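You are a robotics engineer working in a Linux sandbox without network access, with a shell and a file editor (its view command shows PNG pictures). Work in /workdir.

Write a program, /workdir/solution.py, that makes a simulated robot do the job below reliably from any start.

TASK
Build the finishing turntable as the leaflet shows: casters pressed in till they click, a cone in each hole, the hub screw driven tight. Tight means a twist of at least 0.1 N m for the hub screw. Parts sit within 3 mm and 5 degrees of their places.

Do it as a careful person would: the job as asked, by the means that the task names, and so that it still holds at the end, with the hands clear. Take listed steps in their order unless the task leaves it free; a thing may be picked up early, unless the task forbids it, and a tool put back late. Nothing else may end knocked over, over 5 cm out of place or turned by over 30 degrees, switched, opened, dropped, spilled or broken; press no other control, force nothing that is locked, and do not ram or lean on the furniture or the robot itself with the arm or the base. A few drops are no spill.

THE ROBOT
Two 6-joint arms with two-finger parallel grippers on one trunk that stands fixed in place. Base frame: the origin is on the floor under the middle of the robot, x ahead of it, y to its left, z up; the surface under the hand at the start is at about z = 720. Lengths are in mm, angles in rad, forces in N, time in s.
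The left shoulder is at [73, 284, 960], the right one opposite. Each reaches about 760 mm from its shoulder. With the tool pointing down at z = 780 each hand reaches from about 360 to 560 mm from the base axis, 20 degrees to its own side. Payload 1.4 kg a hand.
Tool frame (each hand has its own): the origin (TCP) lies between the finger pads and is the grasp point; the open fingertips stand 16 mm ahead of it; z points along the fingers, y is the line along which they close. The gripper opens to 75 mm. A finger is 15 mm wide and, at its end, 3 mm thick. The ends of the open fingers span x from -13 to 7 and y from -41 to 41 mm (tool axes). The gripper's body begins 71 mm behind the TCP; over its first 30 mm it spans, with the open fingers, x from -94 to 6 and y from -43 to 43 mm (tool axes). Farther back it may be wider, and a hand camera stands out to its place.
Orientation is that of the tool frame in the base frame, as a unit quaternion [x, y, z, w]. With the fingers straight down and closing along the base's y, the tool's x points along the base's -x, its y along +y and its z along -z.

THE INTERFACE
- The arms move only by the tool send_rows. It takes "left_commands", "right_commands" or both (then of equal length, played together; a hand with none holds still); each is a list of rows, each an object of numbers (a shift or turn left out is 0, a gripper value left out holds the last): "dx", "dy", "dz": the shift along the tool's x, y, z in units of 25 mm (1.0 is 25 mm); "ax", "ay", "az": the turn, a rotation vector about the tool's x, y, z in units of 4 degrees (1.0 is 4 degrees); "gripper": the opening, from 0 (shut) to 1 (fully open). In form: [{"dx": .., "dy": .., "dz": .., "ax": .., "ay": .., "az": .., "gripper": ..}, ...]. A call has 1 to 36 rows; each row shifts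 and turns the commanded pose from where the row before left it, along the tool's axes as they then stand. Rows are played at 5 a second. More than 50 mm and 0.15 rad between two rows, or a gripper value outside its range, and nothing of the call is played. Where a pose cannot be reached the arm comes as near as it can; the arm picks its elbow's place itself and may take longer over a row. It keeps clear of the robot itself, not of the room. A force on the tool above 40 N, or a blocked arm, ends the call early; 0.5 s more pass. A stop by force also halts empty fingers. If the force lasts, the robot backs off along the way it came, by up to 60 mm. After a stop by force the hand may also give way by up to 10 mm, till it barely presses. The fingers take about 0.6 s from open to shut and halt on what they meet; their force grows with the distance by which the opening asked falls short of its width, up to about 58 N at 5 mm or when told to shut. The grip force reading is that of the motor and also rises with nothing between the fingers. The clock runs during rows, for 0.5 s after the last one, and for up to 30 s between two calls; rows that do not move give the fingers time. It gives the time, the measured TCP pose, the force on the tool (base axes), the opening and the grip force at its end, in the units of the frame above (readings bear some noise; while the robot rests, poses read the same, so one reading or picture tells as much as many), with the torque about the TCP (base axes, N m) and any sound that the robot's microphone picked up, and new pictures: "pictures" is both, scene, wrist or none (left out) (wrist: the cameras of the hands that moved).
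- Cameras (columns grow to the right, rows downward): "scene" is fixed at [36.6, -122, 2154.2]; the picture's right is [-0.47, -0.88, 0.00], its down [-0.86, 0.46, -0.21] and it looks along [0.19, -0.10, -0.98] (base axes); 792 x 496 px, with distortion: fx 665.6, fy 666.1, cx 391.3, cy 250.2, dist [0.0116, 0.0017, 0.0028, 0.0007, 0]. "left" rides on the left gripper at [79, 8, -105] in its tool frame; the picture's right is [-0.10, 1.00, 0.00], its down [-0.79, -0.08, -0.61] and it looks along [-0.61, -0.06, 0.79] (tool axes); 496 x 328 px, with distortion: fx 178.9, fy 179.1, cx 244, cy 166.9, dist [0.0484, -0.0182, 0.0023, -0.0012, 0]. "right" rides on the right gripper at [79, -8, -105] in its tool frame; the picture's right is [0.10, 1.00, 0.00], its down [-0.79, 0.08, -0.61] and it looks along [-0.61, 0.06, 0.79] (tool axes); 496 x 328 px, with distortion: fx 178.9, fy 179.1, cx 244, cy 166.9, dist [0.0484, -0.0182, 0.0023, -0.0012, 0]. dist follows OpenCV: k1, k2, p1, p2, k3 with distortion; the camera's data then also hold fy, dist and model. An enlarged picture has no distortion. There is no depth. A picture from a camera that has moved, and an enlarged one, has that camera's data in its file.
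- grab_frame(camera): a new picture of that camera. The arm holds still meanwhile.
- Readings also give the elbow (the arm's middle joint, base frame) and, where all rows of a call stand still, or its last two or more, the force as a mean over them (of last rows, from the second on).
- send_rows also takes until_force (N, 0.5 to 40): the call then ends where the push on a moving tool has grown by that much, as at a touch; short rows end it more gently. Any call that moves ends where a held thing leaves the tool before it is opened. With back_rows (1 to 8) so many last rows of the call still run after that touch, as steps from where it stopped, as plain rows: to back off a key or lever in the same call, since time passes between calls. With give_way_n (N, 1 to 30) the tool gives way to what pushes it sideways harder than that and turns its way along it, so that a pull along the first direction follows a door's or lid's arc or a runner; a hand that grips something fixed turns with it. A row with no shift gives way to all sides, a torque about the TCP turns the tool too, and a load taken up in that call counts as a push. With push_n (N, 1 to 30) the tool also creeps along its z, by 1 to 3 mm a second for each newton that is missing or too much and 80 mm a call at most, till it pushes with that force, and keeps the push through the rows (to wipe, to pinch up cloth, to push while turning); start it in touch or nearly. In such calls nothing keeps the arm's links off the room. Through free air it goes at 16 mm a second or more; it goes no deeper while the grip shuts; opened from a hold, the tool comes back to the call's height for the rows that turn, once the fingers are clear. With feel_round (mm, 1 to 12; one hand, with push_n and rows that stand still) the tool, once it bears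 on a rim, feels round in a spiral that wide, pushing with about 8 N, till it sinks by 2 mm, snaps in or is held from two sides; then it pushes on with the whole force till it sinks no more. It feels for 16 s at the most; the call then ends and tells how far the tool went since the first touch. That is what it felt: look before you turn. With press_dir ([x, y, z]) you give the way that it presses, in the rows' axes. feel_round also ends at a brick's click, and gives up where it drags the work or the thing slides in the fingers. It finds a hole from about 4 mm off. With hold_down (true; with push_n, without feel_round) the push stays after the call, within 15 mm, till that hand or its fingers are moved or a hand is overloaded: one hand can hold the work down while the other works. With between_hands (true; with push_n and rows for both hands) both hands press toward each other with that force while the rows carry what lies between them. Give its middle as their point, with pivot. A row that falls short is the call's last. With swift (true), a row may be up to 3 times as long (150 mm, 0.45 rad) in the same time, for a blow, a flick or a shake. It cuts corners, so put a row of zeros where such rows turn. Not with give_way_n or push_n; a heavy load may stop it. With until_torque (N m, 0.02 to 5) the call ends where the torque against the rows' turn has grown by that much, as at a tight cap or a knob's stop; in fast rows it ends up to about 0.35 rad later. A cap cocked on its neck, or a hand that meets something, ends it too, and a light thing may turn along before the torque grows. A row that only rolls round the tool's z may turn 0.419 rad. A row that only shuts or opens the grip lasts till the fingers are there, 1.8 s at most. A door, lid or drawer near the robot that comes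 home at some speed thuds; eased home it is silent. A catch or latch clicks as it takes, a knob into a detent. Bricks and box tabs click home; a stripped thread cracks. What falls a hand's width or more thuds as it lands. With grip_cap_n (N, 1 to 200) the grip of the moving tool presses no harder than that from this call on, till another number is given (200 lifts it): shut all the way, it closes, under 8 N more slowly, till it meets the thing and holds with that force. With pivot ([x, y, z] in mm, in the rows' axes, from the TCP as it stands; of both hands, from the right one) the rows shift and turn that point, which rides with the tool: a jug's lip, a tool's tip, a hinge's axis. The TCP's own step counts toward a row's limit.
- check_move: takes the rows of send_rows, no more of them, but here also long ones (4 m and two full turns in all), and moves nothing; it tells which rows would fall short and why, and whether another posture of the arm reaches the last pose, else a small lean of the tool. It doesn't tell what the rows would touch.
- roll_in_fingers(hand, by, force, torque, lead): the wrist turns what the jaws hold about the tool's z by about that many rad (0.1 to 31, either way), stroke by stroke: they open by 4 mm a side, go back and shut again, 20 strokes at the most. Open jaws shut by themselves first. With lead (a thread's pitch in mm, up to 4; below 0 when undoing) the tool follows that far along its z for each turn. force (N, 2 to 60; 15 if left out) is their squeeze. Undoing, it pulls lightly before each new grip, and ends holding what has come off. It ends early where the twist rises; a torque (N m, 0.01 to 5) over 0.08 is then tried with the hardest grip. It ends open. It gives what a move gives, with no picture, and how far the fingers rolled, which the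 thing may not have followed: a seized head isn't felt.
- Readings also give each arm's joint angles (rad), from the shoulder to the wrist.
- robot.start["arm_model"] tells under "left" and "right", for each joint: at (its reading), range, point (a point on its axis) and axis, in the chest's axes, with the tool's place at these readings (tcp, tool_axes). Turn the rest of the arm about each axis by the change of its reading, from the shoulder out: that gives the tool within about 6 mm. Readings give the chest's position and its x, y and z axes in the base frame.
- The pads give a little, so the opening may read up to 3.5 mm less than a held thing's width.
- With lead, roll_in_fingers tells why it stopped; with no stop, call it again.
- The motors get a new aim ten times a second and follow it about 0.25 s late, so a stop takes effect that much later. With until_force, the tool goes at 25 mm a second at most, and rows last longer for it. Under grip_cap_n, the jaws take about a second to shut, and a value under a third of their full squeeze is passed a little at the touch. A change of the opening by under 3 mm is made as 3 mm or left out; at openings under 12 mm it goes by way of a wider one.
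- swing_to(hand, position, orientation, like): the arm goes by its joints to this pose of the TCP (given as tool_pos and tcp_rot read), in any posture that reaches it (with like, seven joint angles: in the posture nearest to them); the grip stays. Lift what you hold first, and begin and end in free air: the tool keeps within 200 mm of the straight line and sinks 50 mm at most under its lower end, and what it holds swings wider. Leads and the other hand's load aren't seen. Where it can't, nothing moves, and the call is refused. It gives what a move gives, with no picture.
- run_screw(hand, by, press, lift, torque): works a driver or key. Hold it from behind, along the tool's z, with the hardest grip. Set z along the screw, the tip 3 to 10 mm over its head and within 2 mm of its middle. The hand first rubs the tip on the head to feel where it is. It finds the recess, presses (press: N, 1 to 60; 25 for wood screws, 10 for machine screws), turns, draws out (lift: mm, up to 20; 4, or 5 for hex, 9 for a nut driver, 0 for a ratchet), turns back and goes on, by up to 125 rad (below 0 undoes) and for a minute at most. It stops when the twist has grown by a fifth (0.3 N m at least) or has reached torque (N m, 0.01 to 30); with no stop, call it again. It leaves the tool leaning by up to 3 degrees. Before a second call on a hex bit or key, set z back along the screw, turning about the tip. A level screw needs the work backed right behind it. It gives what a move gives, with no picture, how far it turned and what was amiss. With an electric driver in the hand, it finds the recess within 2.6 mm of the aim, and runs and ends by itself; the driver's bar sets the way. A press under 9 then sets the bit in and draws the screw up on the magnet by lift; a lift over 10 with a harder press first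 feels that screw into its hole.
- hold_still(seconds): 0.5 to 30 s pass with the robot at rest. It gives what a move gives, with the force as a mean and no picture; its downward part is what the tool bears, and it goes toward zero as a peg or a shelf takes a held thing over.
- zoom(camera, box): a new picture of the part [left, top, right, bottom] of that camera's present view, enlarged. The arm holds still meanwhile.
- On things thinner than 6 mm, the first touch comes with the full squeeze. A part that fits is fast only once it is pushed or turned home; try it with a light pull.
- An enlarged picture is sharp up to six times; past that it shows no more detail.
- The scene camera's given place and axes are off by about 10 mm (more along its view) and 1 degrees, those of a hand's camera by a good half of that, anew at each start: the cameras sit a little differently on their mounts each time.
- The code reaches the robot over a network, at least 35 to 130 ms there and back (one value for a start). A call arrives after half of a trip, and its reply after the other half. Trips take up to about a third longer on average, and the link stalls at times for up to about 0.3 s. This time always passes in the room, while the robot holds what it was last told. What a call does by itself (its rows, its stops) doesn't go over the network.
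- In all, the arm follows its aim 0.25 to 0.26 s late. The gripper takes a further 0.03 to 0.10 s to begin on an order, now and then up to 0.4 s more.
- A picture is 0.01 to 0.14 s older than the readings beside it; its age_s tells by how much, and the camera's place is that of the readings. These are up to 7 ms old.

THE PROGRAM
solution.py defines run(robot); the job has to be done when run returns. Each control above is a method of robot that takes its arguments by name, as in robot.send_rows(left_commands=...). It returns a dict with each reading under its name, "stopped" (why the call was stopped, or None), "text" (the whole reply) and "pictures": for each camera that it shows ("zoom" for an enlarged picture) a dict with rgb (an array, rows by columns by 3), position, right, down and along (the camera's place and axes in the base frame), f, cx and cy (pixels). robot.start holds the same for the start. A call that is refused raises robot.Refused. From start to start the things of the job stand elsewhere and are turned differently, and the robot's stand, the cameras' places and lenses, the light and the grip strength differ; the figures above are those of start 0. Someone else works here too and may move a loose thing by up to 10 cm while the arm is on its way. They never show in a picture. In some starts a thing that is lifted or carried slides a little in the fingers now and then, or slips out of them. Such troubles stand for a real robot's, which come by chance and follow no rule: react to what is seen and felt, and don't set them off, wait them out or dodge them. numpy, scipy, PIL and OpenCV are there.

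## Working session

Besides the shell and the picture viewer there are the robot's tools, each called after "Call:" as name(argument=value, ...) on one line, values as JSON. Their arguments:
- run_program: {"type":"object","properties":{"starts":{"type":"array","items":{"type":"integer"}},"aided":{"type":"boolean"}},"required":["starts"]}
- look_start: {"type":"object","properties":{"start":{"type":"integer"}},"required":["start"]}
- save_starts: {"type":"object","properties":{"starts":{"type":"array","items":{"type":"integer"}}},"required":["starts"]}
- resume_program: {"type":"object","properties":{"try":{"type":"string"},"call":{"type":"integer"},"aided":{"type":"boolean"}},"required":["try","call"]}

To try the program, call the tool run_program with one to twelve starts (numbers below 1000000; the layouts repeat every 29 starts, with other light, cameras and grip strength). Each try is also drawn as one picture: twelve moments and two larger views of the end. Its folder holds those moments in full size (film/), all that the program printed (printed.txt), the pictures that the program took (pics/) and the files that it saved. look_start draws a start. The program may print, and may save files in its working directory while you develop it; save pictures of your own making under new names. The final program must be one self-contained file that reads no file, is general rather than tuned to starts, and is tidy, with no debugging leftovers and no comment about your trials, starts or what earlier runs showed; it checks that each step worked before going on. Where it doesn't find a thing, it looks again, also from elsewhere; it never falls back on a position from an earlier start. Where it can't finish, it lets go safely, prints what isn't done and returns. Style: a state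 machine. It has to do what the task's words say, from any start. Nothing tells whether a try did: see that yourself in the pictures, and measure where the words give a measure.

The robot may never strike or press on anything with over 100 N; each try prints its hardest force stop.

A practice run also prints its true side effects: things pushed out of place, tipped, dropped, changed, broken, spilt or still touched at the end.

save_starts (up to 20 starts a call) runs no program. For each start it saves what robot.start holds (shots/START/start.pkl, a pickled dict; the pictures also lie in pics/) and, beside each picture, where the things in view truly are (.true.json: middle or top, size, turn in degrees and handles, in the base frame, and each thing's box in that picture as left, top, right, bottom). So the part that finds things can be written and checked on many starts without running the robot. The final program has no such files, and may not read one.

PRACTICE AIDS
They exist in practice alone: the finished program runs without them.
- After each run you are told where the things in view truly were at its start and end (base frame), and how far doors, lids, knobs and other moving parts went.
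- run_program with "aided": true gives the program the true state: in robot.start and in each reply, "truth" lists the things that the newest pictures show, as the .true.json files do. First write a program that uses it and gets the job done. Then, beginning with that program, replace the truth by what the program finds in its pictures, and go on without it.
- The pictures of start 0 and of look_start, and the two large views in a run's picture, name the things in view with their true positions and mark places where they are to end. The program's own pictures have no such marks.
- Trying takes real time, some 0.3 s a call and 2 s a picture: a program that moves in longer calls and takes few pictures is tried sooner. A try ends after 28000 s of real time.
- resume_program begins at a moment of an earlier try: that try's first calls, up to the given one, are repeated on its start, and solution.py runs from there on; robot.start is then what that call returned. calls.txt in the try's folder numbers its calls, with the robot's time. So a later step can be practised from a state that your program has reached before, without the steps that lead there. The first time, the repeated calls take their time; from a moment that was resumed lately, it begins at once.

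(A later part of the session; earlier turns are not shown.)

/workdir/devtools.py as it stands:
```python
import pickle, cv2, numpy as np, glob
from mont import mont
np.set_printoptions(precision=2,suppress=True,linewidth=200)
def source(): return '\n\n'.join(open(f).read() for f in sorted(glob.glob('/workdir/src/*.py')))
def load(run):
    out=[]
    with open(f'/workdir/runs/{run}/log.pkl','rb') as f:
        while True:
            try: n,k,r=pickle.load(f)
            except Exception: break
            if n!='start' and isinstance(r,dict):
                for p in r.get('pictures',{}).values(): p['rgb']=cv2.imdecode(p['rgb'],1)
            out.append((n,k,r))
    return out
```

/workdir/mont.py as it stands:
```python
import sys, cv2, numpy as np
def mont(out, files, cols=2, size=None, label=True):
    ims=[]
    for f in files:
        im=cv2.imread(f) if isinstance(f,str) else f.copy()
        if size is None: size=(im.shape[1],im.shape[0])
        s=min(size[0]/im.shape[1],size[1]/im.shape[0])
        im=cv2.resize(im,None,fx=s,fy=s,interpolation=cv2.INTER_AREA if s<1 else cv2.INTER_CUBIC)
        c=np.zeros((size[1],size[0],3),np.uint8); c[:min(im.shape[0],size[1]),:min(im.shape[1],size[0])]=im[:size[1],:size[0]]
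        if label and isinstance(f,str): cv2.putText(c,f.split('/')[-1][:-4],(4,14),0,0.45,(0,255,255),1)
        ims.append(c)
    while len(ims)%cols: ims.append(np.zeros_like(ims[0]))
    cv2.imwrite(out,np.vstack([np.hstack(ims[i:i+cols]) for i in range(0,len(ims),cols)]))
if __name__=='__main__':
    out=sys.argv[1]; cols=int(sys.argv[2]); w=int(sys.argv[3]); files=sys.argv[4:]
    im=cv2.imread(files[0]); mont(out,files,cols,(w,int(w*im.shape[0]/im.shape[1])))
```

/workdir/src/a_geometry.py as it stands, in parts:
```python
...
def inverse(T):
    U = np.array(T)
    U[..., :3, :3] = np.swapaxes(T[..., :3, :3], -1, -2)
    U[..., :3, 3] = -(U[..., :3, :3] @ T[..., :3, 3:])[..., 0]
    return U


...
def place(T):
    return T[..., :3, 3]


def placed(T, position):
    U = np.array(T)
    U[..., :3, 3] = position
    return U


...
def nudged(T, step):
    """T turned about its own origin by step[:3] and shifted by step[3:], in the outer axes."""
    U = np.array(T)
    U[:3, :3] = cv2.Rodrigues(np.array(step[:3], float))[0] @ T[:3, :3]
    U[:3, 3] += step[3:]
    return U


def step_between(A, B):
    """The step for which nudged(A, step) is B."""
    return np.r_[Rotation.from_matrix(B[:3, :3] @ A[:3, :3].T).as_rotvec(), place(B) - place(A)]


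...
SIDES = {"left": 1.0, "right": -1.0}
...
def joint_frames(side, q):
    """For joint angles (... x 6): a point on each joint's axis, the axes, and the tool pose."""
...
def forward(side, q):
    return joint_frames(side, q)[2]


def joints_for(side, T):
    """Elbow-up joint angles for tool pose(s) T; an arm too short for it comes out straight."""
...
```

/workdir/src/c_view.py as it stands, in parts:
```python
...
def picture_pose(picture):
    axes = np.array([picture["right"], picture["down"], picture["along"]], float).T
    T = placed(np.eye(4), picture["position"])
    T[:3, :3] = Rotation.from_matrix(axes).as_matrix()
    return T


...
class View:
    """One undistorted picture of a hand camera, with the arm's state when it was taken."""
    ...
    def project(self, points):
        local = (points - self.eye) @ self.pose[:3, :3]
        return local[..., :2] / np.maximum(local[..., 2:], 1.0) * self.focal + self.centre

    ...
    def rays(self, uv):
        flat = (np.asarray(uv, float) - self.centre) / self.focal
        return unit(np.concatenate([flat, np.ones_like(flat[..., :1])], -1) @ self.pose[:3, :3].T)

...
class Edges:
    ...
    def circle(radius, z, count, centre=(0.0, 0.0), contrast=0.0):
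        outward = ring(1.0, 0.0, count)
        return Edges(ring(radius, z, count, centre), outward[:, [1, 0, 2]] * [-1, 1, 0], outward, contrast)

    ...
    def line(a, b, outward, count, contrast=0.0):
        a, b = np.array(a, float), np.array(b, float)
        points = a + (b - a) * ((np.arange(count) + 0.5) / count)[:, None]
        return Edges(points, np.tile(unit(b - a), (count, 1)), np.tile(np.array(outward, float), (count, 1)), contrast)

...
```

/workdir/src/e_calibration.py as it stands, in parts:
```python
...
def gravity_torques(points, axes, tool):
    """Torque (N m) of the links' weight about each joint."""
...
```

View /workdir/view/a.png

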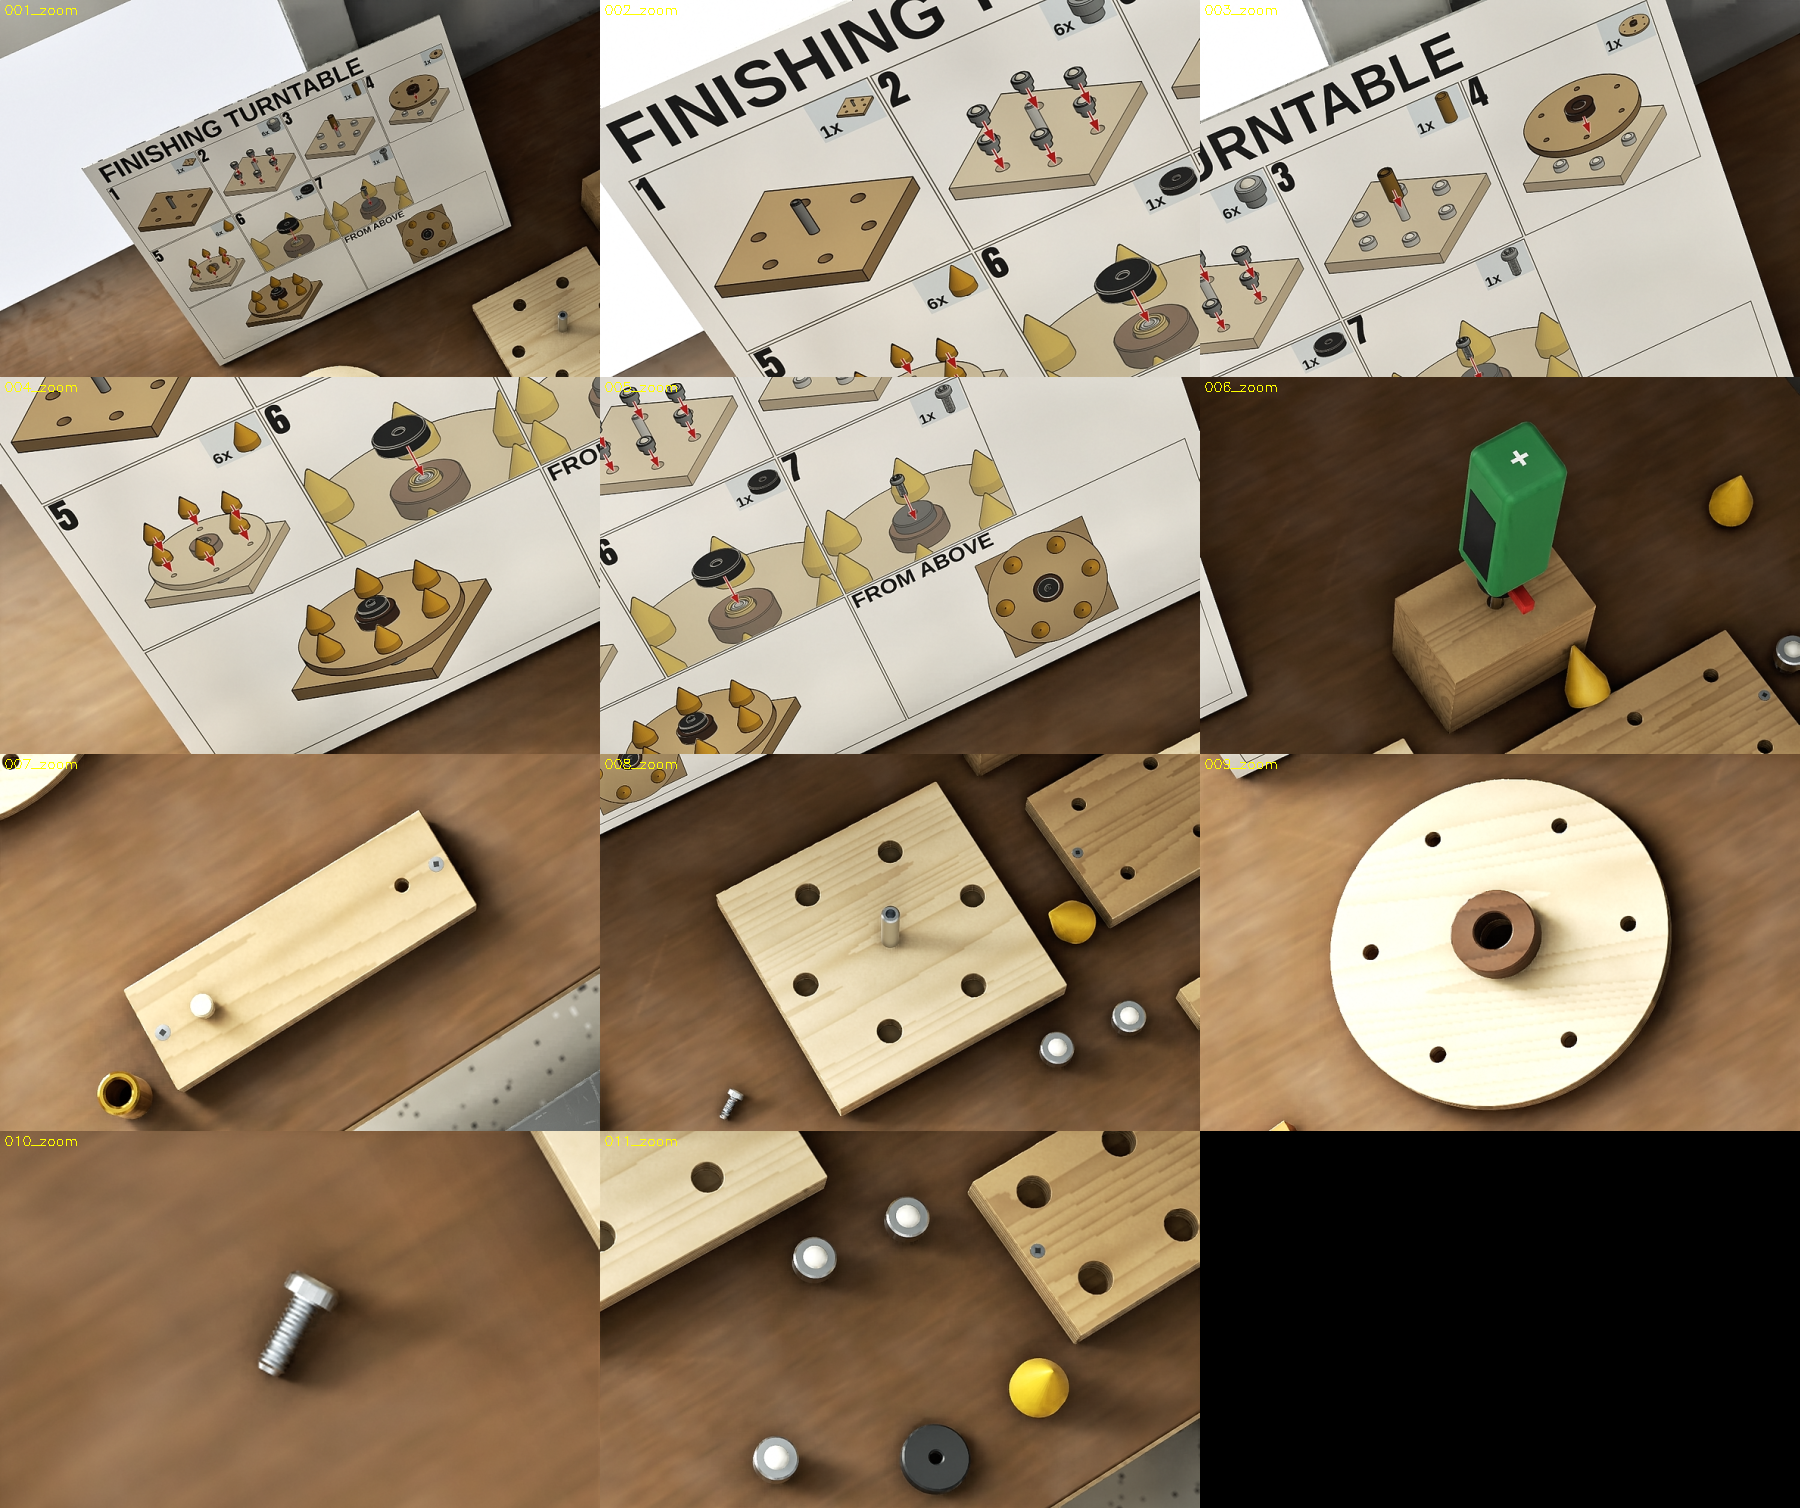

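```bash
cd /workdir && cat > /tmp/t.py <<'E'
from devtools import *
exec(source())
np.set_printoptions(precision=4)
L=load('009_start9')
print({k:v for k,v in L[5][2].items() if k not in('pictures','truth')})
for n,k,r in L:
    if n=='zoom': print({a:b for a,b in r['pictures']['zoom'].items() if a!='rgb'}); break
D=[]
import glob,os
for run in sorted(glob.glob('runs/009*')):
    L=load(os.path.basename(run)); cmd={}; prev={}
    for n,k,r in L[1:]:
        if isinstance(r,str): continue
        if n=='swing_to': cmd[k['hand']]=np.delete(k['like'],2); h=k['hand']
        if n=='send_rows':
            q=np.delete(r[h+'_joint angles'],2)
            T=placed(np.block([[Rotation.from_quat(r[h+'_tcp_rot']).as_matrix(),np.zeros((3,1))],[np.array([[0,0,0,1]])]]),r[h+'_tool_pos'])
            if h in prev: D.append(np.r_[cmd[h]-q,cmd[h]-prev[h],joints_for(SIDES[h],T)-q,SIDES[h],int(run.split('start')[1])])
            prev[h]=q
D=np.array(D)
for j in range(6):
    for s in (1,-1):
        m=D[:,6+j]*s>0.08
        print(j,s,m.sum(),D[m,j].mean().round(4),D[m,j].std().round(4), 'per start',[round(D[m&(D[:,19]==z),j].mean(),3) for z in (2,4,9,11,13,14)])
print(D[:,12:18].std(0))
E
python /tmp/t.py 2>&1 || PYTHONPATH=. python /tmp/t.py; cat exp/e4.py
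```

```text
{'stopped': None, 'text': 'time_s: 4.8\nleft_tool_pos: [300.1, 370.0, 994.5]\nleft_tcp_rot: [-0.003, 0.999, 0.007, 0.032]\nleft_contact_force: [1.5, -0.6, 1.8]\nleft_ft_torque: [0.04, 0.03, 0.05]\nleft_grip_width: 75.1\nleft_grasp_force: 0.1\nleft_joint angles: [-0.243, 0.019, 0.0, 1.74, 1.316, 1.569, -0.237]\nleft_elbow: [84.1, 306.1, 1224.0]\nright_tool_pos: [303.7, -372.2, 989.1]\nright_tcp_rot: [-0.008, 1.0, -0.005, 0.028]\nright_contact_force: [2.8, 0.2, 0.7]\nright_ft_torque: [-0.02, -0.01, 0.03]\nright_grip_width: 75.1\nright_grasp_force: 0.1\nright_joint angles: [-0.246, 0.04, 0.0, 1.74, 1.306, 1.566, -0.262]\nright_elbow: [90.0, -306.9, 1223.9]\nchest position: [0.1, -0.1, 959.9]\nchest axes: [[1.0, 0.0, 0.0], [0.0, 1.0, 0.0], [0.0, 0.0, 1.0]]', 'time_s': 4.8, 'left_tool_pos': [300.1, 370.0, 994.5], 'left_tcp_rot': [-0.003, 0.999, 0.007, 0.032], 'left_contact_force': [1.5, -0.6, 1.8], 'left_ft_torque': [0.04, 0.03, 0.05], 'left_grip_width': 75.1, 'left_grasp_force': 0.1, 'left_joint angles': [-0.243, 0.019, 0.0, 1.74, 1.316, 1.569, -0.237], 'left_elbow': [84.1, 306.1, 1224.0], 'right_tool_pos': [303.7, -372.2, 989.1], 'right_tcp_rot': [-0.008, 1.0, -0.005, 0.028], 'right_contact_force': [2.8, 0.2, 0.7], 'right_ft_torque': [-0.02, -0.01, 0.03], 'right_grip_width': 75.1, 'right_grasp_force': 0.1, 'right_joint angles': [-0.246, 0.04, 0.0, 1.74, 1.306, 1.566, -0.262], 'right_elbow': [90.0, -306.9, 1223.9], 'chest position': [0.1, -0.1, 959.9], 'chest axes': [[1.0, 0.0, 0.0], [0.0, 1.0, 0.0], [0.0, 0.0, 1.0]]}
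{'position': array([ 214.5,  376.3, 1094. ]), 'right': array([0.0899, 0.9957, 0.0201]), 'down': array([ 0.7459, -0.0807,  0.6611]), 'along': array([ 0.6599, -0.0445, -0.75  ]), 'f': 364.4, 'cx': 247.3, 'cy': 333.2, 'age_s': 0.097}
0 1 101 0.0011 0.0031 per start [np.float64(0.001), np.float64(0.002), np.float64(0.002), np.float64(0.0), np.float64(0.0), np.float64(0.001)]
0 -1 63 -0.0008 0.0039 per start [np.float64(-0.0), np.float64(0.001), np.float64(0.0), np.float64(-0.001), np.float64(0.0), np.float64(-0.002)]
1 1 72 0.014 0.0049 per start [np.float64(0.014), np.float64(0.015), np.float64(0.014), np.float64(0.015), np.float64(0.013), np.float64(0.014)]
1 -1 64 -0.0093 0.0098 per start [np.float64(-0.013), np.float64(-0.007), np.float64(-0.007), np.float64(-0.01), np.float64(-0.009), np.float64(-0.01)]
2 1 50 0.0117 0.0073 per start [np.float64(0.014), np.float64(0.013), np.float64(0.016), np.float64(0.016), np.float64(0.001), np.float64(0.012)]
2 -1 94 -0.0141 0.0079 per start [np.float64(-0.015), np.float64(-0.016), np.float64(-0.015), np.float64(-0.021), np.float64(-0.008), np.float64(-0.015)]
3 1 51 0.0135 0.0197 per start [np.float64(0.008), np.float64(0.011), np.float64(0.013), np.float64(0.042), np.float64(0.011), np.float64(0.01)]
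3 -1 69 -0.0126 0.0049 per start [np.float64(-0.013), np.float64(-0.011), np.float64(-0.015), np.float64(-0.013), np.float64(-0.015), np.float64(-0.009)]
4 1 59 0.013 0.0028 per start [np.float64(0.011), np.float64(0.014), np.float64(0.012), np.float64(0.016), np.float64(0.012), np.float64(0.012)]
4 -1 36 -0.0114 0.0029 per start [np.float64(-0.01), np.float64(-0.013), np.float64(-0.012), np.float64(-0.009), np.float64(-0.012), np.float64(-0.011)]
5 1 107 0.0125 0.0027 per start [np.float64(0.014), np.float64(0.011), np.float64(0.014), np.float64(0.014), np.float64(0.015), np.float64(0.011)]
5 -1 59 -0.0117 0.0027 per start [np.float64(-0.013), np.float64(-0.01), np.float64(-0.012), np.float64(-0.013), np.float64(-0.012), np.float64(-0.012)]
[0.0008 0.0014 0.0023 0.0016 0.0011 0.0011]
def sproj(z,X):
    v=(np.array(X)-z['position'])@np.array([z['right'],z['down'],z['along']]).T
    return v[:2]/v[2]*z['f']+[z['cx'],z['cy']],z['f']/v[2]
def look(b,h,c,dist,rad,tag,pitch,yaws=(0,-30,30,-60,60,-90,90)):
    az=np.degrees(np.arctan2(c[1]-300*SIDE[h],c[0]-60))
    for y in yaws:
        R=ori(az+y,pitch); camp=c-R@np.array([-0.5,0,0.866])*dist; p=camp-R@CAM[h]; q=ik(h,p,R)
        if ok(q) and ok(ik(h,p+[0,0,120],R)): break
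    else: print('no',tag); return
    jmove(b,h,ik(h,p+[0,0,120],R),settle=0); move(b,h,p,R)
    z=b.zoom(h,box_for(b,h,c,rad+25),'pre')
    b.zoom(h,box_for(b,h,c,rad),tag); move(b,h,p+[0,0,120],R,settle=0)
def go(b):
    for h in SIDE: park(b,h)
    sc=b.r.start['pictures']['scene']; T=b.r.start['truth']
    seen=set()
    for t in T:
        k=(t['name'],t['tilt'])
        if k in seen: continue
        seen.add(k); c=np.array(t['centre']); u,s=sproj(sc,c); r=s*(55 if 'turnt' in t['name'] else 45)
        b.zoom('scene',[u[0]-1.6*r,u[1]-r,u[0]+1.6*r,u[1]+r],('scene',)+k)
    g=sc['rgb'].astype(int); m=(g[...,1]>g[...,0]+30)&(g[...,1]>g[...,2]+15); v,u=np.nonzero(m); u,v=np.median(u),np.median(v)
    b.zoom('scene',[u-100,v-45,u+100,v+85],('scene','driver'))
    b.zoom('scene',[u-50,v+5,u+50,v+70],('scene','driver2'))
    seen=set()
    for t in sorted(T,key=lambda t:-abs(t['centre'][0]-450)*-1):
        k=(t['name'],t['tilt'])
        if k in seen: continue
        seen.add(k); c=np.array(t['centre']); h='left' if c[1]>0 else 'right'
        if 'base' in t['name']: c[2]=775
        look(b,h,c,230,40,('wrist',)+k,30); park(b,h)
```

```bash
cd /workdir && cat > /tmp/t.py <<'E'
from devtools import *
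import pickle
st,log=pickle.load(open('runs/007_start2/log.pkl','rb'))
ims=[]
for e in log:
    tag=e[0] if not isinstance(e,dict) else e.get('tag')
    if isinstance(e,dict): 
        if tag and tag[0] in('fing','tip','grip'): print(tag,list(e.keys()))
    else: print(len(e),[type(x) for x in e][:5], [x for x in e if isinstance(x,(tuple,str))]) if any(isinstance(x,tuple) for x in e) else None
E
PYTHONPATH=. python /tmp/t.py | head -40; cat exp/lib0.py | head -80
```

```text
import numpy as np, pickle, time, os, cv2
from scipy.spatial.transform import Rotation as Rot
np.set_printoptions(precision=3,suppress=True,linewidth=200)
SIDE={'left':1.0,'right':-1.0}
UPPER=264.0; FORE=np.hypot(245,60); FORE_A=np.arctan2(60,245); WRIST=74.0; TOOL=np.array([44.0,0,166.25])
def rx(a): c,s=np.cos(a),np.sin(a); return np.array([[1,0,0],[0,c,-s],[0,s,c]])
def ry(a): c,s=np.cos(a),np.sin(a); return np.array([[c,0,s],[0,1,0],[-s,0,c]])
def rz(a): c,s=np.cos(a),np.sin(a); return np.array([[c,-s,0],[s,c,0],[0,0,1]])
DOWN=np.diag([-1.,1,-1])
def fk(h,q):
    s=SIDE[h]; R=rz(-s*q[0]); p=np.array([60,300*s,960.])+R@[20,0,0]
    R=R@ry(q[1]); p=p+R@[0,0,UPPER]
    R=R@ry(q[2]-np.pi/2); p=p+R@[245,0,60]
    R=R@ry(q[3]-np.pi/2); p=p+R@[0,0,-WRIST]
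    R=R@rx(s*(q[4]-np.pi/2))@rz(s*q[5])@DOWN
    return p+R@TOOL,R
def ik(h,p,R):
    s=SIDE[h]; w=p-R@TOOL-[60,300*s,960]
    a=np.arctan2(w[1],w[0]); M=rz(-a)@R@DOWN
    b=np.arcsin(-M[1,2]); ph=np.arctan2(M[0,2],M[2,2]); c=np.arctan2(M[1,0],M[1,1])
    u=np.hypot(w[0],w[1])-20+WRIST*np.sin(ph); v=w[2]+WRIST*np.cos(ph); d=np.hypot(u,v)
    k=(d*d-UPPER**2-FORE**2)/(2*UPPER*FORE)
    if abs(k)>1: return None
    e=np.arccos(k); q2=np.arctan2(u,v)-np.arctan2(FORE*np.sin(e),UPPER+FORE*k); q3=e+FORE_A
    return np.array([-s*a,q2,q3,ph+np.pi-q2-q3,s*b+np.pi/2,s*c])
LO=np.array([-2.583,-1.535,0.035,-1.535,0.035,-2.059]); HI=np.array([3.019,2.059,3.054,1.535,3.106,2.059])
def ok(q,m=0.03): return q is not None and (q>LO+m).all() and (q<HI-m).all()
def ori(yaw,pitch,side=0): return rz(np.radians(yaw))@ry(-np.radians(pitch))@rx(np.radians(side))@DOWN
class Bot:
    def __init__(s,robot):
        s.r=robot; s.log=[]; s.last=robot.start; s.cmd={h:s.meas(h) for h in SIDE}; s.t0=time.time(); s.n=0
    def meas(s,h): return np.array(s.last[h+'_tool_pos']),Rot.from_quat(s.last[h+'_tcp_rot']).as_matrix()
    def q(s,h): return ik(h,*s.meas(h))
    def rec(s,tag,r):
        if 'time_s' in r: s.last=r
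        s.log.append((tag,{k:v for k,v in r.items()},{h:s.cmd[h] for h in SIDE},{k:v for k,v in s.last.items() if k not in('pictures','truth')}))
        return r
    def swing(s,h,p,R):
        q=ik(h,np.array(p,float),R)
        r=s.r.swing_to(hand=h,position=list(map(float,p)),orientation=Rot.from_matrix(R).as_quat().tolist(),like=[q[0],q[1],0,q[2],q[3],q[4],q[5]])
        s.cmd[h]=(np.array(p,float),R); return s.rec('swing',r)
    def rows(s,h,poses,g=None):
        out=[]; p0,R0=s.cmd[h]
        for p,R in poses:
            d=R0.T@(p-p0)/25; a=np.degrees(Rot.from_matrix(R0.T@R).as_rotvec())/4
            row=dict(zip(('dx','dy','dz','ax','ay','az'),map(float,[*d,*a])))
            if g is not None: row['gripper']=g
            out.append(row); p0,R0=p,R
        s.cmd[h]=(p0,R0); return out
    def send(s,tag,g=None,kw={},**poses):
        k={h+'_commands':s.rows(h,ps,g) for h,ps in poses.items()}
        return s.rec(tag,s.r.send_rows(pictures='none',**k,**kw))
    def line(s,h,p,R,step=40,ang=0.14):
        p0,R0=s.cmd[h]; rv=Rot.from_matrix(R0.T@R).as_rotvec()
        n=max(1,int(np.ceil(max(np.linalg.norm(p-p0)/step,np.linalg.norm(rv)/ang))))
        return [(p0+(p-p0)*k/n,R0@Rot.from_rotvec(rv*k/n).as_matrix()) for k in range(1,n+1)]
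    def zoom(s,cam,box,tag='zoom'): return s.rec(tag,s.r.zoom(camera=cam,box=[float(b) for b in box]))['pictures']['zoom']
    def save(s): pickle.dump((s.r.start,s.log),open('log.pkl','wb'))
CAM={'left':np.array([79,8,-105.]),'right':np.array([79,-8,-105.])}
def truth(st,name): return [t for t in st['truth'] if name in t['name']]
import sys, traceback
def run(robot):
    sys.stdout=open('out.txt','w',buffering=1)
    b=Bot(robot)
    try: go(b)
    except Exception: traceback.print_exc(file=sys.stdout)
    finally: b.save()
def campose(b,h):
    p,R=b.meas(h); s=SIDE[h]
    C=np.array([[-0.10*s,0.995,0],[-0.79,-0.08*s,-0.61],[-0.61,-0.06*s,0.79]]).T
    return p+R@CAM[h],Rot.from_matrix(R@C).as_matrix()
def box_for(b,h,c,rad):
    p,C=campose(b,h); v=C.T@(np.array(c)-p); u=np.array([244,167])+178.9*v[:2]/v[2]; r=178.9*rad/v[2]
    r=min(r,163); u=np.clip(u,[1.5*r,r],[496-1.5*r,328-r])
    return [u[0]-1.5*r,u[1]-r,u[0]+1.5*r,u[1]+r]
def move(b,h,p,R,g=None,settle=2):
    ps=b.line(h,np.array(p,float),R); ps+=[ps[-1]]*settle
    for k in range(0,len(ps),36): r=b.send('move',g=g,**{h:ps[k:k+36]})
    return r
def jmove(b,h,q,g=None,settle=2):Traceback (most recent call last):
  File "/tmp/t.py", line 1, in <module>
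    from devtools import *
  File "/workdir/devtools.py", line 1, in <module>
    import pickle, cv2, numpy as np, glob
ModuleNotFoundError: No module named 'cv2'
```

```bash
cd /workdir && echo $PYTHONPATH; cat > /tmp/t.py <<'E'
from devtools import *
import pickle
ims=[];im2=[]
for run in ('007_start2','007_start1'):
  st,log=pickle.load(open(f'runs/{run}/log.pkl','rb'))
  for tag,r,cmd,last in log:
    if isinstance(tag,tuple) and tag[0]=='fing' and 'pictures' in r:
        p=r['pictures']['zoom']; print(tag,p['f'],p['cx'],p['cy'],last[tag[1]+'_grip_width']); ims.append(p['rgb'][...,::-1])
    if isinstance(tag,tuple) and tag[0] in('tip','grip') and 'pictures' in r and run=='007_start2':
        im2.append(r['pictures']['zoom']['rgb'][...,::-1])
mont('view/a.png',ims[:8]+im2[:8],4)
E
python /tmp/t.py | head -40
```

```text
('fing', 'left', 1) 633.5 247.4 165.5 74.9
('fing', 'left', 0.66) 633.5 247.4 165.5 49.9
('fing', 'left', 0.33) 633.5 247.4 165.5 25.0
('fing', 'left', 0) 633.5 247.4 165.5 0.0
('fing', 'right', 1) 633.5 247.4 165.5 74.9
('fing', 'right', 0.66) 633.5 247.4 165.5 49.9
('fing', 'right', 0.33) 633.5 247.4 165.5 25.0
('fing', 'right', 0) 633.5 247.4 165.5 0.0
('fing', 'left', 1) 633.5 247.4 165.5 75.0
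('fing', 'left', 0.66) 633.5 247.4 165.5 50.0
('fing', 'left', 0.33) 633.5 247.4 165.5 25.1
('fing', 'left', 0) 633.5 247.4 165.5 0.0
('fing', 'right', 1) 633.5 247.4 165.5 75.0
('fing', 'right', 0.66) 633.5 247.4 165.5 50.0
('fing', 'right', 0.33) 633.5 247.4 165.5 25.1
('fing', 'right', 0) 633.5 247.4 165.5 0.0
```

View /workdir/view/a.png

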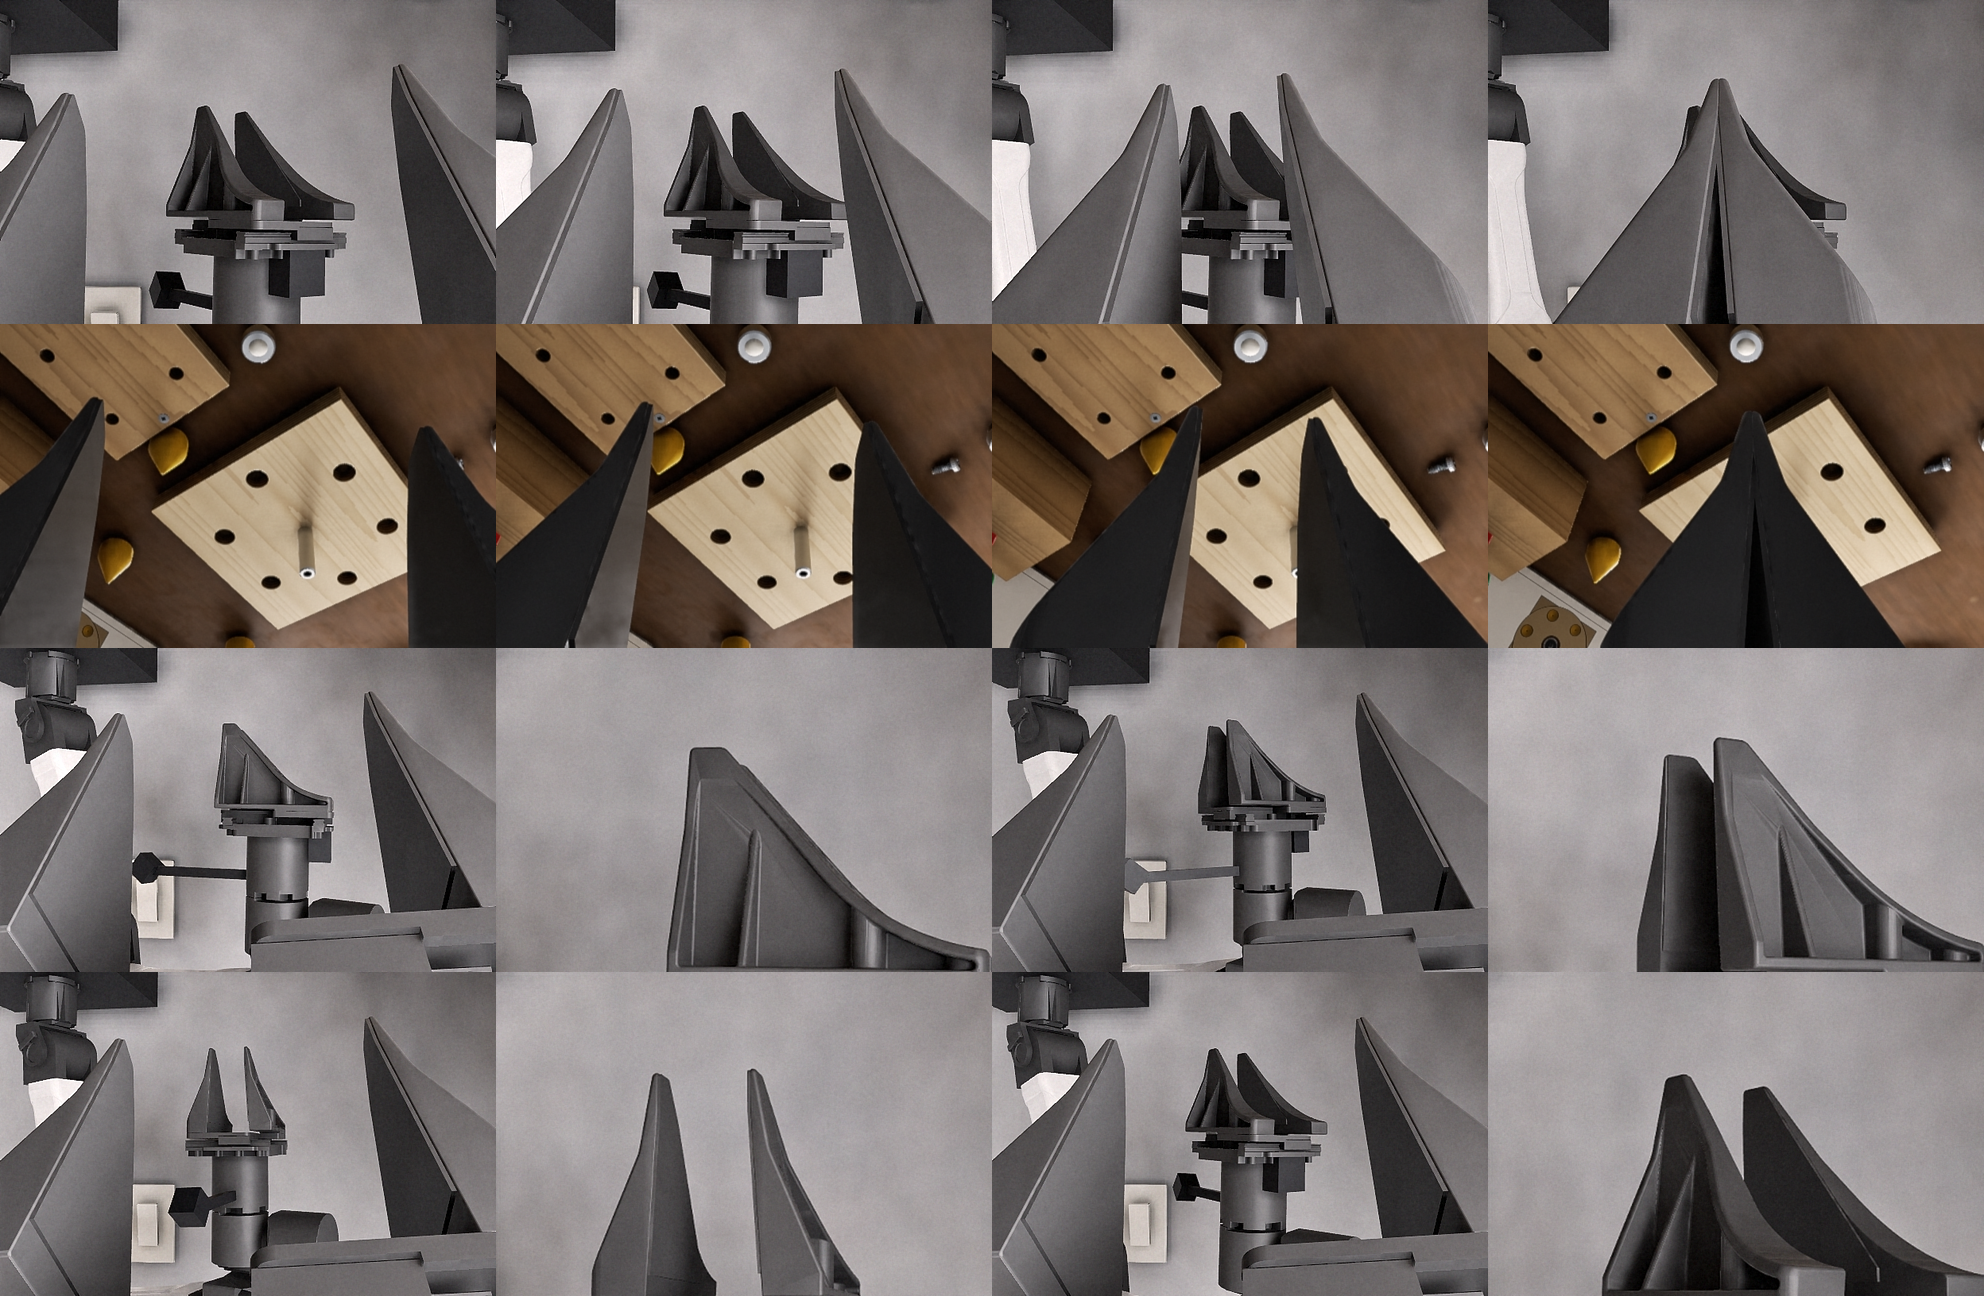

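```bash
cd /workdir && cat > /tmp/t.py <<'E'
from devtools import *
exec(source())
import pickle
from scipy.optimize import least_squares
np.set_printoptions(precision=2)
tool=lambda r,h: placed(np.block([[Rotation.from_quat(r[h+'_tcp_rot']).as_matrix(),np.zeros((3,1))],[np.array([[0,0,0,1]])]]),r[h+'_tool_pos'])
can=np.full((900,1500,3),255,np.uint8)
for ri,run in enumerate(('007_start2','007_start1','007_start14')):
  st,log=pickle.load(open(f'runs/{run}/log.pkl','rb'))
  mount=inverse(tool(st,'left'))@picture_pose(st['pictures']['left']); print(mount)
  V=[]
  for tag,r,cmd,last in log:
    if isinstance(tag,tuple) and tag[0]=='fing' and 'pictures' in r and tag[1]=='left':
        v=View(r['pictures']['zoom'],'left',None,None,last['left_grip_width']); v.pose=mount; V.append(v)
  S=[]
  for v in V[:3]:
    g=v.smooth.mean(2)
    for s in (-1,1):
        u=v.project(np.array([5.5,s*(v.opening/2+1.5),16.])).astype(int)
        x0,x1,y0,y1=max(u[0]-45,0),u[0]+45,u[1]-45,u[1]+45
        roi=g[y0:y1,x0:x1]; bg=np.median(roi[:6]); 
        m=(roi<0.85*bg).astype(np.uint8); n,lab=cv2.connectedComponents(m)
        big=np.argmax(np.bincount(lab[lab>0])); ys,xs=np.nonzero(lab==big); top=ys.min(); 
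        S.append((v,s,np.array([x0+xs[ys<=top+2].mean(),y0+top])))
  def res(p):
    out=[]
    for v,s,u in S[:4]:
        v.pose=nudged(mount,np.r_[0,0,p[3],p[:3]]); out.append(v.project(np.array([5.5,s*(v.opening/2+1.5),16.]))-u)
    return np.concatenate(out)
  r=least_squares(res,np.zeros(4)); print(run,r.x,res(r.x))
  P=V[0].pose
  for v in V: v.pose=P
  for v,s,u in S[:4]:
    g=v.smooth.mean(2)
    for side in (-1,1):
        x=u[0]; pts=[]
        for y in range(int(u[1])+2,int(u[1])+130):
            xs=np.arange(int(x)-4,int(x)+5)
            if xs[0]<2 or xs[-1]>492: break
            d=(g[y,xs+1]-g[y,xs-1])*side; k=d.argmax()
            if d[k]<10: break
            k=min(max(k,1),7); x=xs[k]+np.clip(0.5*(d[k-1]-d[k+1])/(d[k-1]-2*d[k]+d[k+1]-1e-6),-1,1); pts.append((x,y))
        if not pts: continue
        R=v.rays(np.array(pts)); e=v.eye
        col=[(255,0,0),(0,160,0),(0,0,255)][ri]
        if side==-s:
            W=e+R*((s*v.opening/2-e[1])/R[:,1:2])
            for w in W: cv2.circle(can,(int(700+10*w[0]),int(200-10*w[2])),1,col,-1)
        else:
            W=e+R*((6.5-e[0])/R[:,0:1])
            for w in W: cv2.circle(can,(int(1000+10*(s*w[1]-v.opening/2)),int(200-10*w[2])),1,col,-1)
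for x in range(0,1500,100): cv2.line(can,(x,0),(x,900),(200,200,200))
for y in range(0,900,100): cv2.line(can,(0,y),(1500,y),(200,200,200))
cv2.imwrite('view/a.png',can)
E
python /tmp/t.py | head -40
```

```text
[[  -0.1    -0.79   -0.61   78.7 ]
 [   1.     -0.08   -0.06    7.18]
 [   0.     -0.61    0.79 -104.99]
 [   0.      0.      0.      1.  ]]
007_start2 [ 0.11  4.04 -7.4  -0.  ] [-0.07 -0.22 -0.08  0.09  0.07  0.3   0.09 -0.18]
[[  -0.1    -0.79   -0.61   79.37]
 [   1.     -0.08   -0.06    7.3 ]
 [   0.     -0.61    0.79 -105.39]
 [   0.      0.      0.      1.  ]]
007_start1 [-3.72 -0.57  6.57 -0.06] [ 13.46   7.7    3.     2.27 -15.88 -10.27  -0.58   0.29]
[[  -0.1    -0.79   -0.61   79.46]
 [   1.     -0.08   -0.06    8.04]
 [  -0.     -0.61    0.79 -104.8 ]
 [   0.      0.      0.      1.  ]]
007_start14 [ -6.5  -16.38   3.62  -0.21] [ -0.1   -3.99  -0.98   7.31  -0.1    6.69   1.18 -10.01]
```

View /workdir/view/a.png

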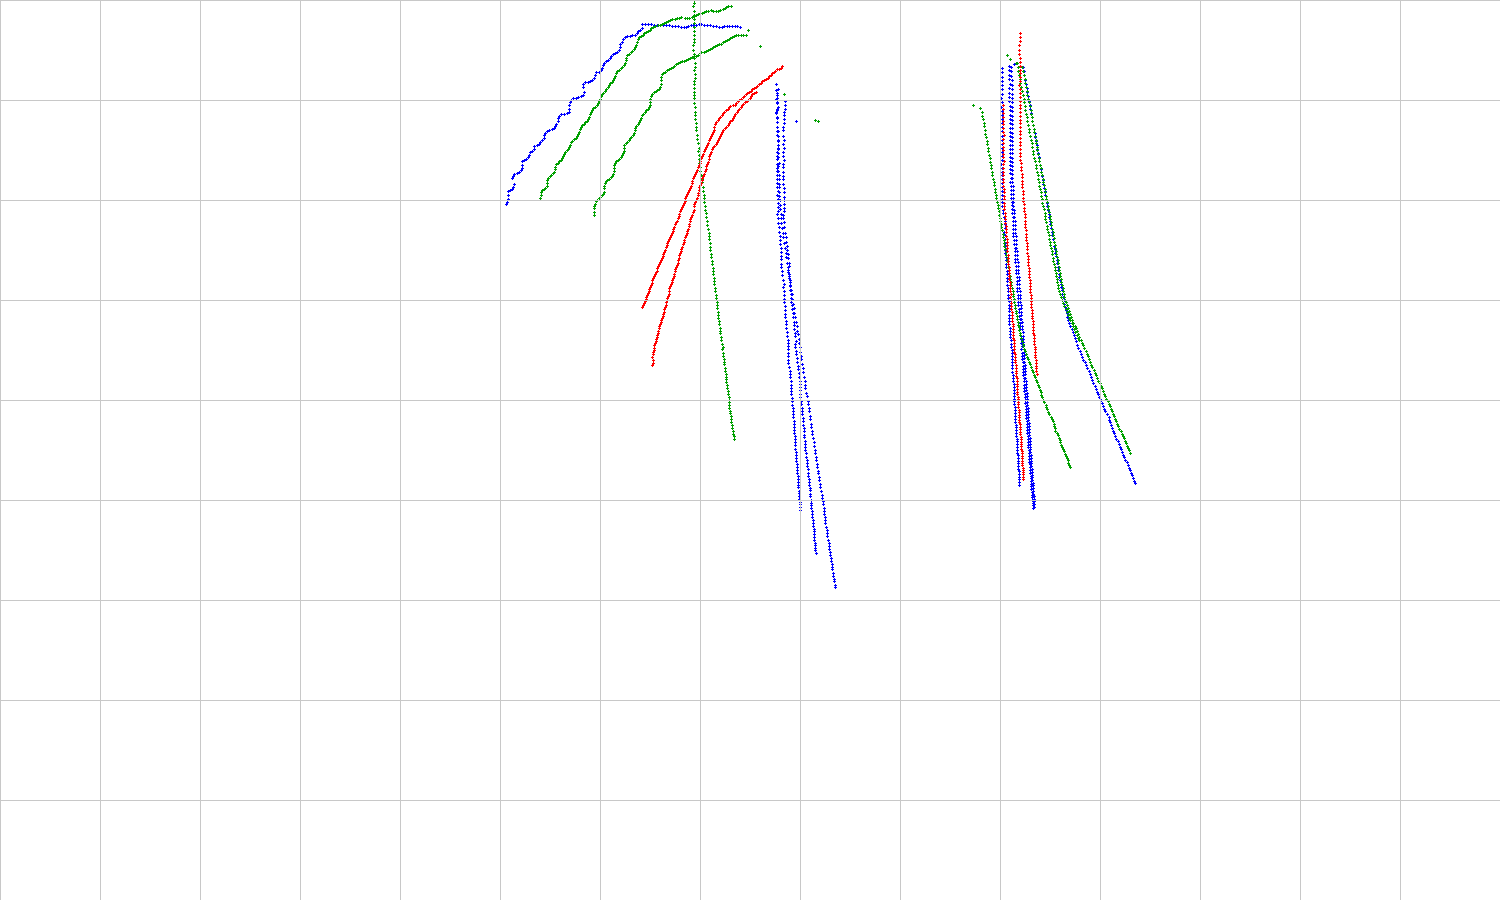

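```bash
cd /workdir && cat > /tmp/t.py <<'E'
from devtools import *
exec(source())
np.set_printoptions(precision=4)
D=[]
import glob,os
for run in sorted(glob.glob('runs/009*')):
    L=load(os.path.basename(run)); cmd={}; prev={}
    for n,k,r in L[1:]:
        if isinstance(r,str): continue
        if n=='swing_to': cmd[k['hand']]=np.delete(k['like'],2); h=k['hand']
        if n=='send_rows':
            T=placed(np.block([[Rotation.from_quat(r[h+'_tcp_rot']).as_matrix(),np.zeros((3,1))],[np.array([[0,0,0,1]])]]),r[h+'_tool_pos'])
            q=joints_for(SIDES[h],T); P,A,T=joint_frames(SIDES[h],q)
            F=np.array(r[h+'_contact_force']); M=np.array(r[h+'_ft_torque'])
            tau=(A*(np.cross((place(T)-P)/1000,F)+M)).sum(1)
            D.append(np.r_[cmd[h]-q,tau,gravity_torques(P,A,T),SIDES[h],int(run.split('start')[1])])
D=np.array(D); D=D[abs(D[:,:6]).max(1)<0.04]
for j in range(6):
    A=np.c_[D[:,6+j],np.ones(len(D))]; c=np.linalg.lstsq(A,D[:,j],rcond=None)[0]; r=D[:,j]-A@c
    print(j,'K',1/c[0],'b',c[1],'res',r.std().round(4),'raw',D[:,j].std().round(4),[round(r[(D[:,19]==z)&(D[:,18]==s)].mean(),4) for z in (2,4,9,11) for s in (1,-1)])
print(L[6][2]['text'][:600] if L[6][0]=='send_rows' else L[7][2]['text'][:600])
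E
python /tmp/t.py 2>&1
```

```text
0 K -173.4792733226439 b 3.4100876580847685e-05 res 0.0033 raw 0.0035 [np.float64(-0.0008), np.float64(-0.0), np.float64(-0.0011), np.float64(0.0027), np.float64(-0.0008), np.float64(-0.0006), np.float64(0.0002), np.float64(0.0005)]
1 K 42.20467009050314 b -0.0021879221277045957 res 0.0104 raw 0.0142 [np.float64(-0.0006), np.float64(-0.0032), np.float64(0.0055), np.float64(0.0028), np.float64(0.0038), np.float64(-0.0041), np.float64(-0.0004), np.float64(-0.0059)]
2 K -63.19323909917339 b 0.0009149120730303548 res 0.0075 raw 0.0151 [np.float64(0.0016), np.float64(0.0021), np.float64(-0.0001), np.float64(-0.0011), np.float64(0.0024), np.float64(-0.0001), np.float64(-0.0018), np.float64(-0.001)]
3 K 521.767115810104 b -0.0015200989854993509 res 0.0109 raw 0.0109 [np.float64(-0.0012), np.float64(0.0039), np.float64(-0.0003), np.float64(0.0028), np.float64(-0.0033), np.float64(0.0025), np.float64(-0.0047), np.float64(-0.0023)]
4 K -58.51305705951355 b -0.003764758085314285 res 0.0111 raw 0.0112 [np.float64(-0.0016), np.float64(0.0022), np.float64(-0.0034), np.float64(0.0011), np.float64(-0.0029), np.float64(0.0025), np.float64(-0.0), np.float64(0.0009)]
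5 K -11.461689380452128 b 0.001016226291195303 res 0.0094 raw 0.0124 [np.float64(-0.0004), np.float64(-0.0016), np.float64(-0.0007), np.float64(0.003), np.float64(0.0005), np.float64(0.003), np.float64(-0.0013), np.float64(-0.0003)]
time_s: 5.8
left_tool_pos: [300.0, 370.1, 994.4]
left_tcp_rot: [-0.003, 0.999, 0.007, 0.032]
left_contact_force: [0.5, 0.2, -0.2]
left_mean force: [0.81, -0.2, 0.97]
left_ft_torque: [0.02, 0.01, 0.02]
left_grip_width: 75.1
left_grasp_force: 0.0
left_joint angles: [-0.244, 0.019, 0.0, 1.742, 1.316, 1.569, -0.237]
left_elbow: [84.1, 306.1, 1224.0]
right_tool_pos: [303.6, -372.2, 989.1]
right_tcp_rot: [-0.008, 1.0, -0.005, 0.028]
right_contact_force: [1.1, -0.3, 1.1]
right_mean force: [2.12, -0.26, 1.0]
right_ft_torque: [-0.04, -0.01, 0.01]
right_grip_width: 75.1
right_grasp_force: 0.0
right_join
```

```bash
cd /workdir && cat > /tmp/t.py <<'E'
from devtools import *
exec(source())
np.set_printoptions(precision=2)
tool=lambda r,h: placed(np.block([[Rotation.from_quat(r[h+'_tcp_rot']).as_matrix(),np.zeros((3,1))],[np.array([[0,0,0,1]])]]),r[h+'_tool_pos'])
import glob,os
A={'left':[],'right':[]};B={'left':[],'right':[]};C={'left':[],'right':[]};E=[]
for run in sorted(glob.glob('runs/009*')):
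    L=load(os.path.basename(run)); last=L[0][2]
    for h in SIDES: C[h].append(inverse(tool(last,h))@picture_pose(last['pictures'][h]))
    for n,k,r in L[1:]:
        if isinstance(r,str): continue
        if 'time_s' in r: last=r
        if n=='zoom':
            h=k['camera']; P=picture_pose(r['pictures']['zoom'])
            A[h].append(inverse(tool(last,h))@P); F=forward(SIDES[h],np.delete(last[h+'_joint angles'],2)); B[h].append(inverse(F)@P)
            E.append(step_between(F,tool(last,h)))
for name,X in (('tool',A),('fk',B),('start',C)):
  for h in SIDES:
    M=np.array(X[h]); m=placed(np.eye(4),np.median(M[:,:3,3],0)); m[:3,:3]=Rotation.from_matrix(M[:,:3,:3]).mean().as_matrix()
    S=np.array([step_between(m,T) for T in M])*[1e3,1e3,1e3,1,1,1]
    print(name,h,place(m),Rotation.from_matrix(m[:3,:3]).as_rotvec().round(4).tolist(),S.std(0),np.median(abs(S),0)*1.48)
E=np.array(E)*[1e3,1e3,1e3,1,1,1]; print(E.mean(0),E.std(0))
E
python /tmp/t.py 2>&1
```

```text
tool left [  79.19    7.75 -104.98] [-0.4966, -0.5475, 1.6018] [1.36 1.3  1.02 0.35 0.42 0.19] [1.31 1.38 1.04 0.4  0.46 0.2 ]
tool right [  79.39   -7.73 -103.89] [-0.5337, -0.4837, 1.4158] [1.48 1.2  1.11 1.42 0.55 1.67] [1.02 1.1  1.1  0.52 0.58 0.27]
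fk left [  79.19    7.7  -104.92] [-0.4966, -0.5476, 1.6021] [1.25 1.3  1.   0.37 0.46 0.25] [1.19 1.32 1.15 0.43 0.62 0.24]
fk right [  79.37   -7.69 -103.76] [-0.5339, -0.4839, 1.4158] [1.43 1.38 1.07 1.44 0.56 1.65] [1.24 1.55 1.17 0.64 0.58 0.31]
start left [  79.24    7.85 -104.98] [-0.4965, -0.5476, 1.6018] [1.11 1.17 0.9  0.44 0.47 0.18] [1.3  0.79 1.23 0.62 0.65 0.14]
start right [  79.23   -7.81 -103.69] [-0.5342, -0.4839, 1.4157] [0.78 1.07 0.92 1.39 0.58 1.63] [0.76 1.27 1.28 0.72 0.68 0.26]
[ 0.05 -0.23 -0.16  0.02  0.01 -0.06] [1.12 1.09 1.23 0.24 0.26 0.27]
```

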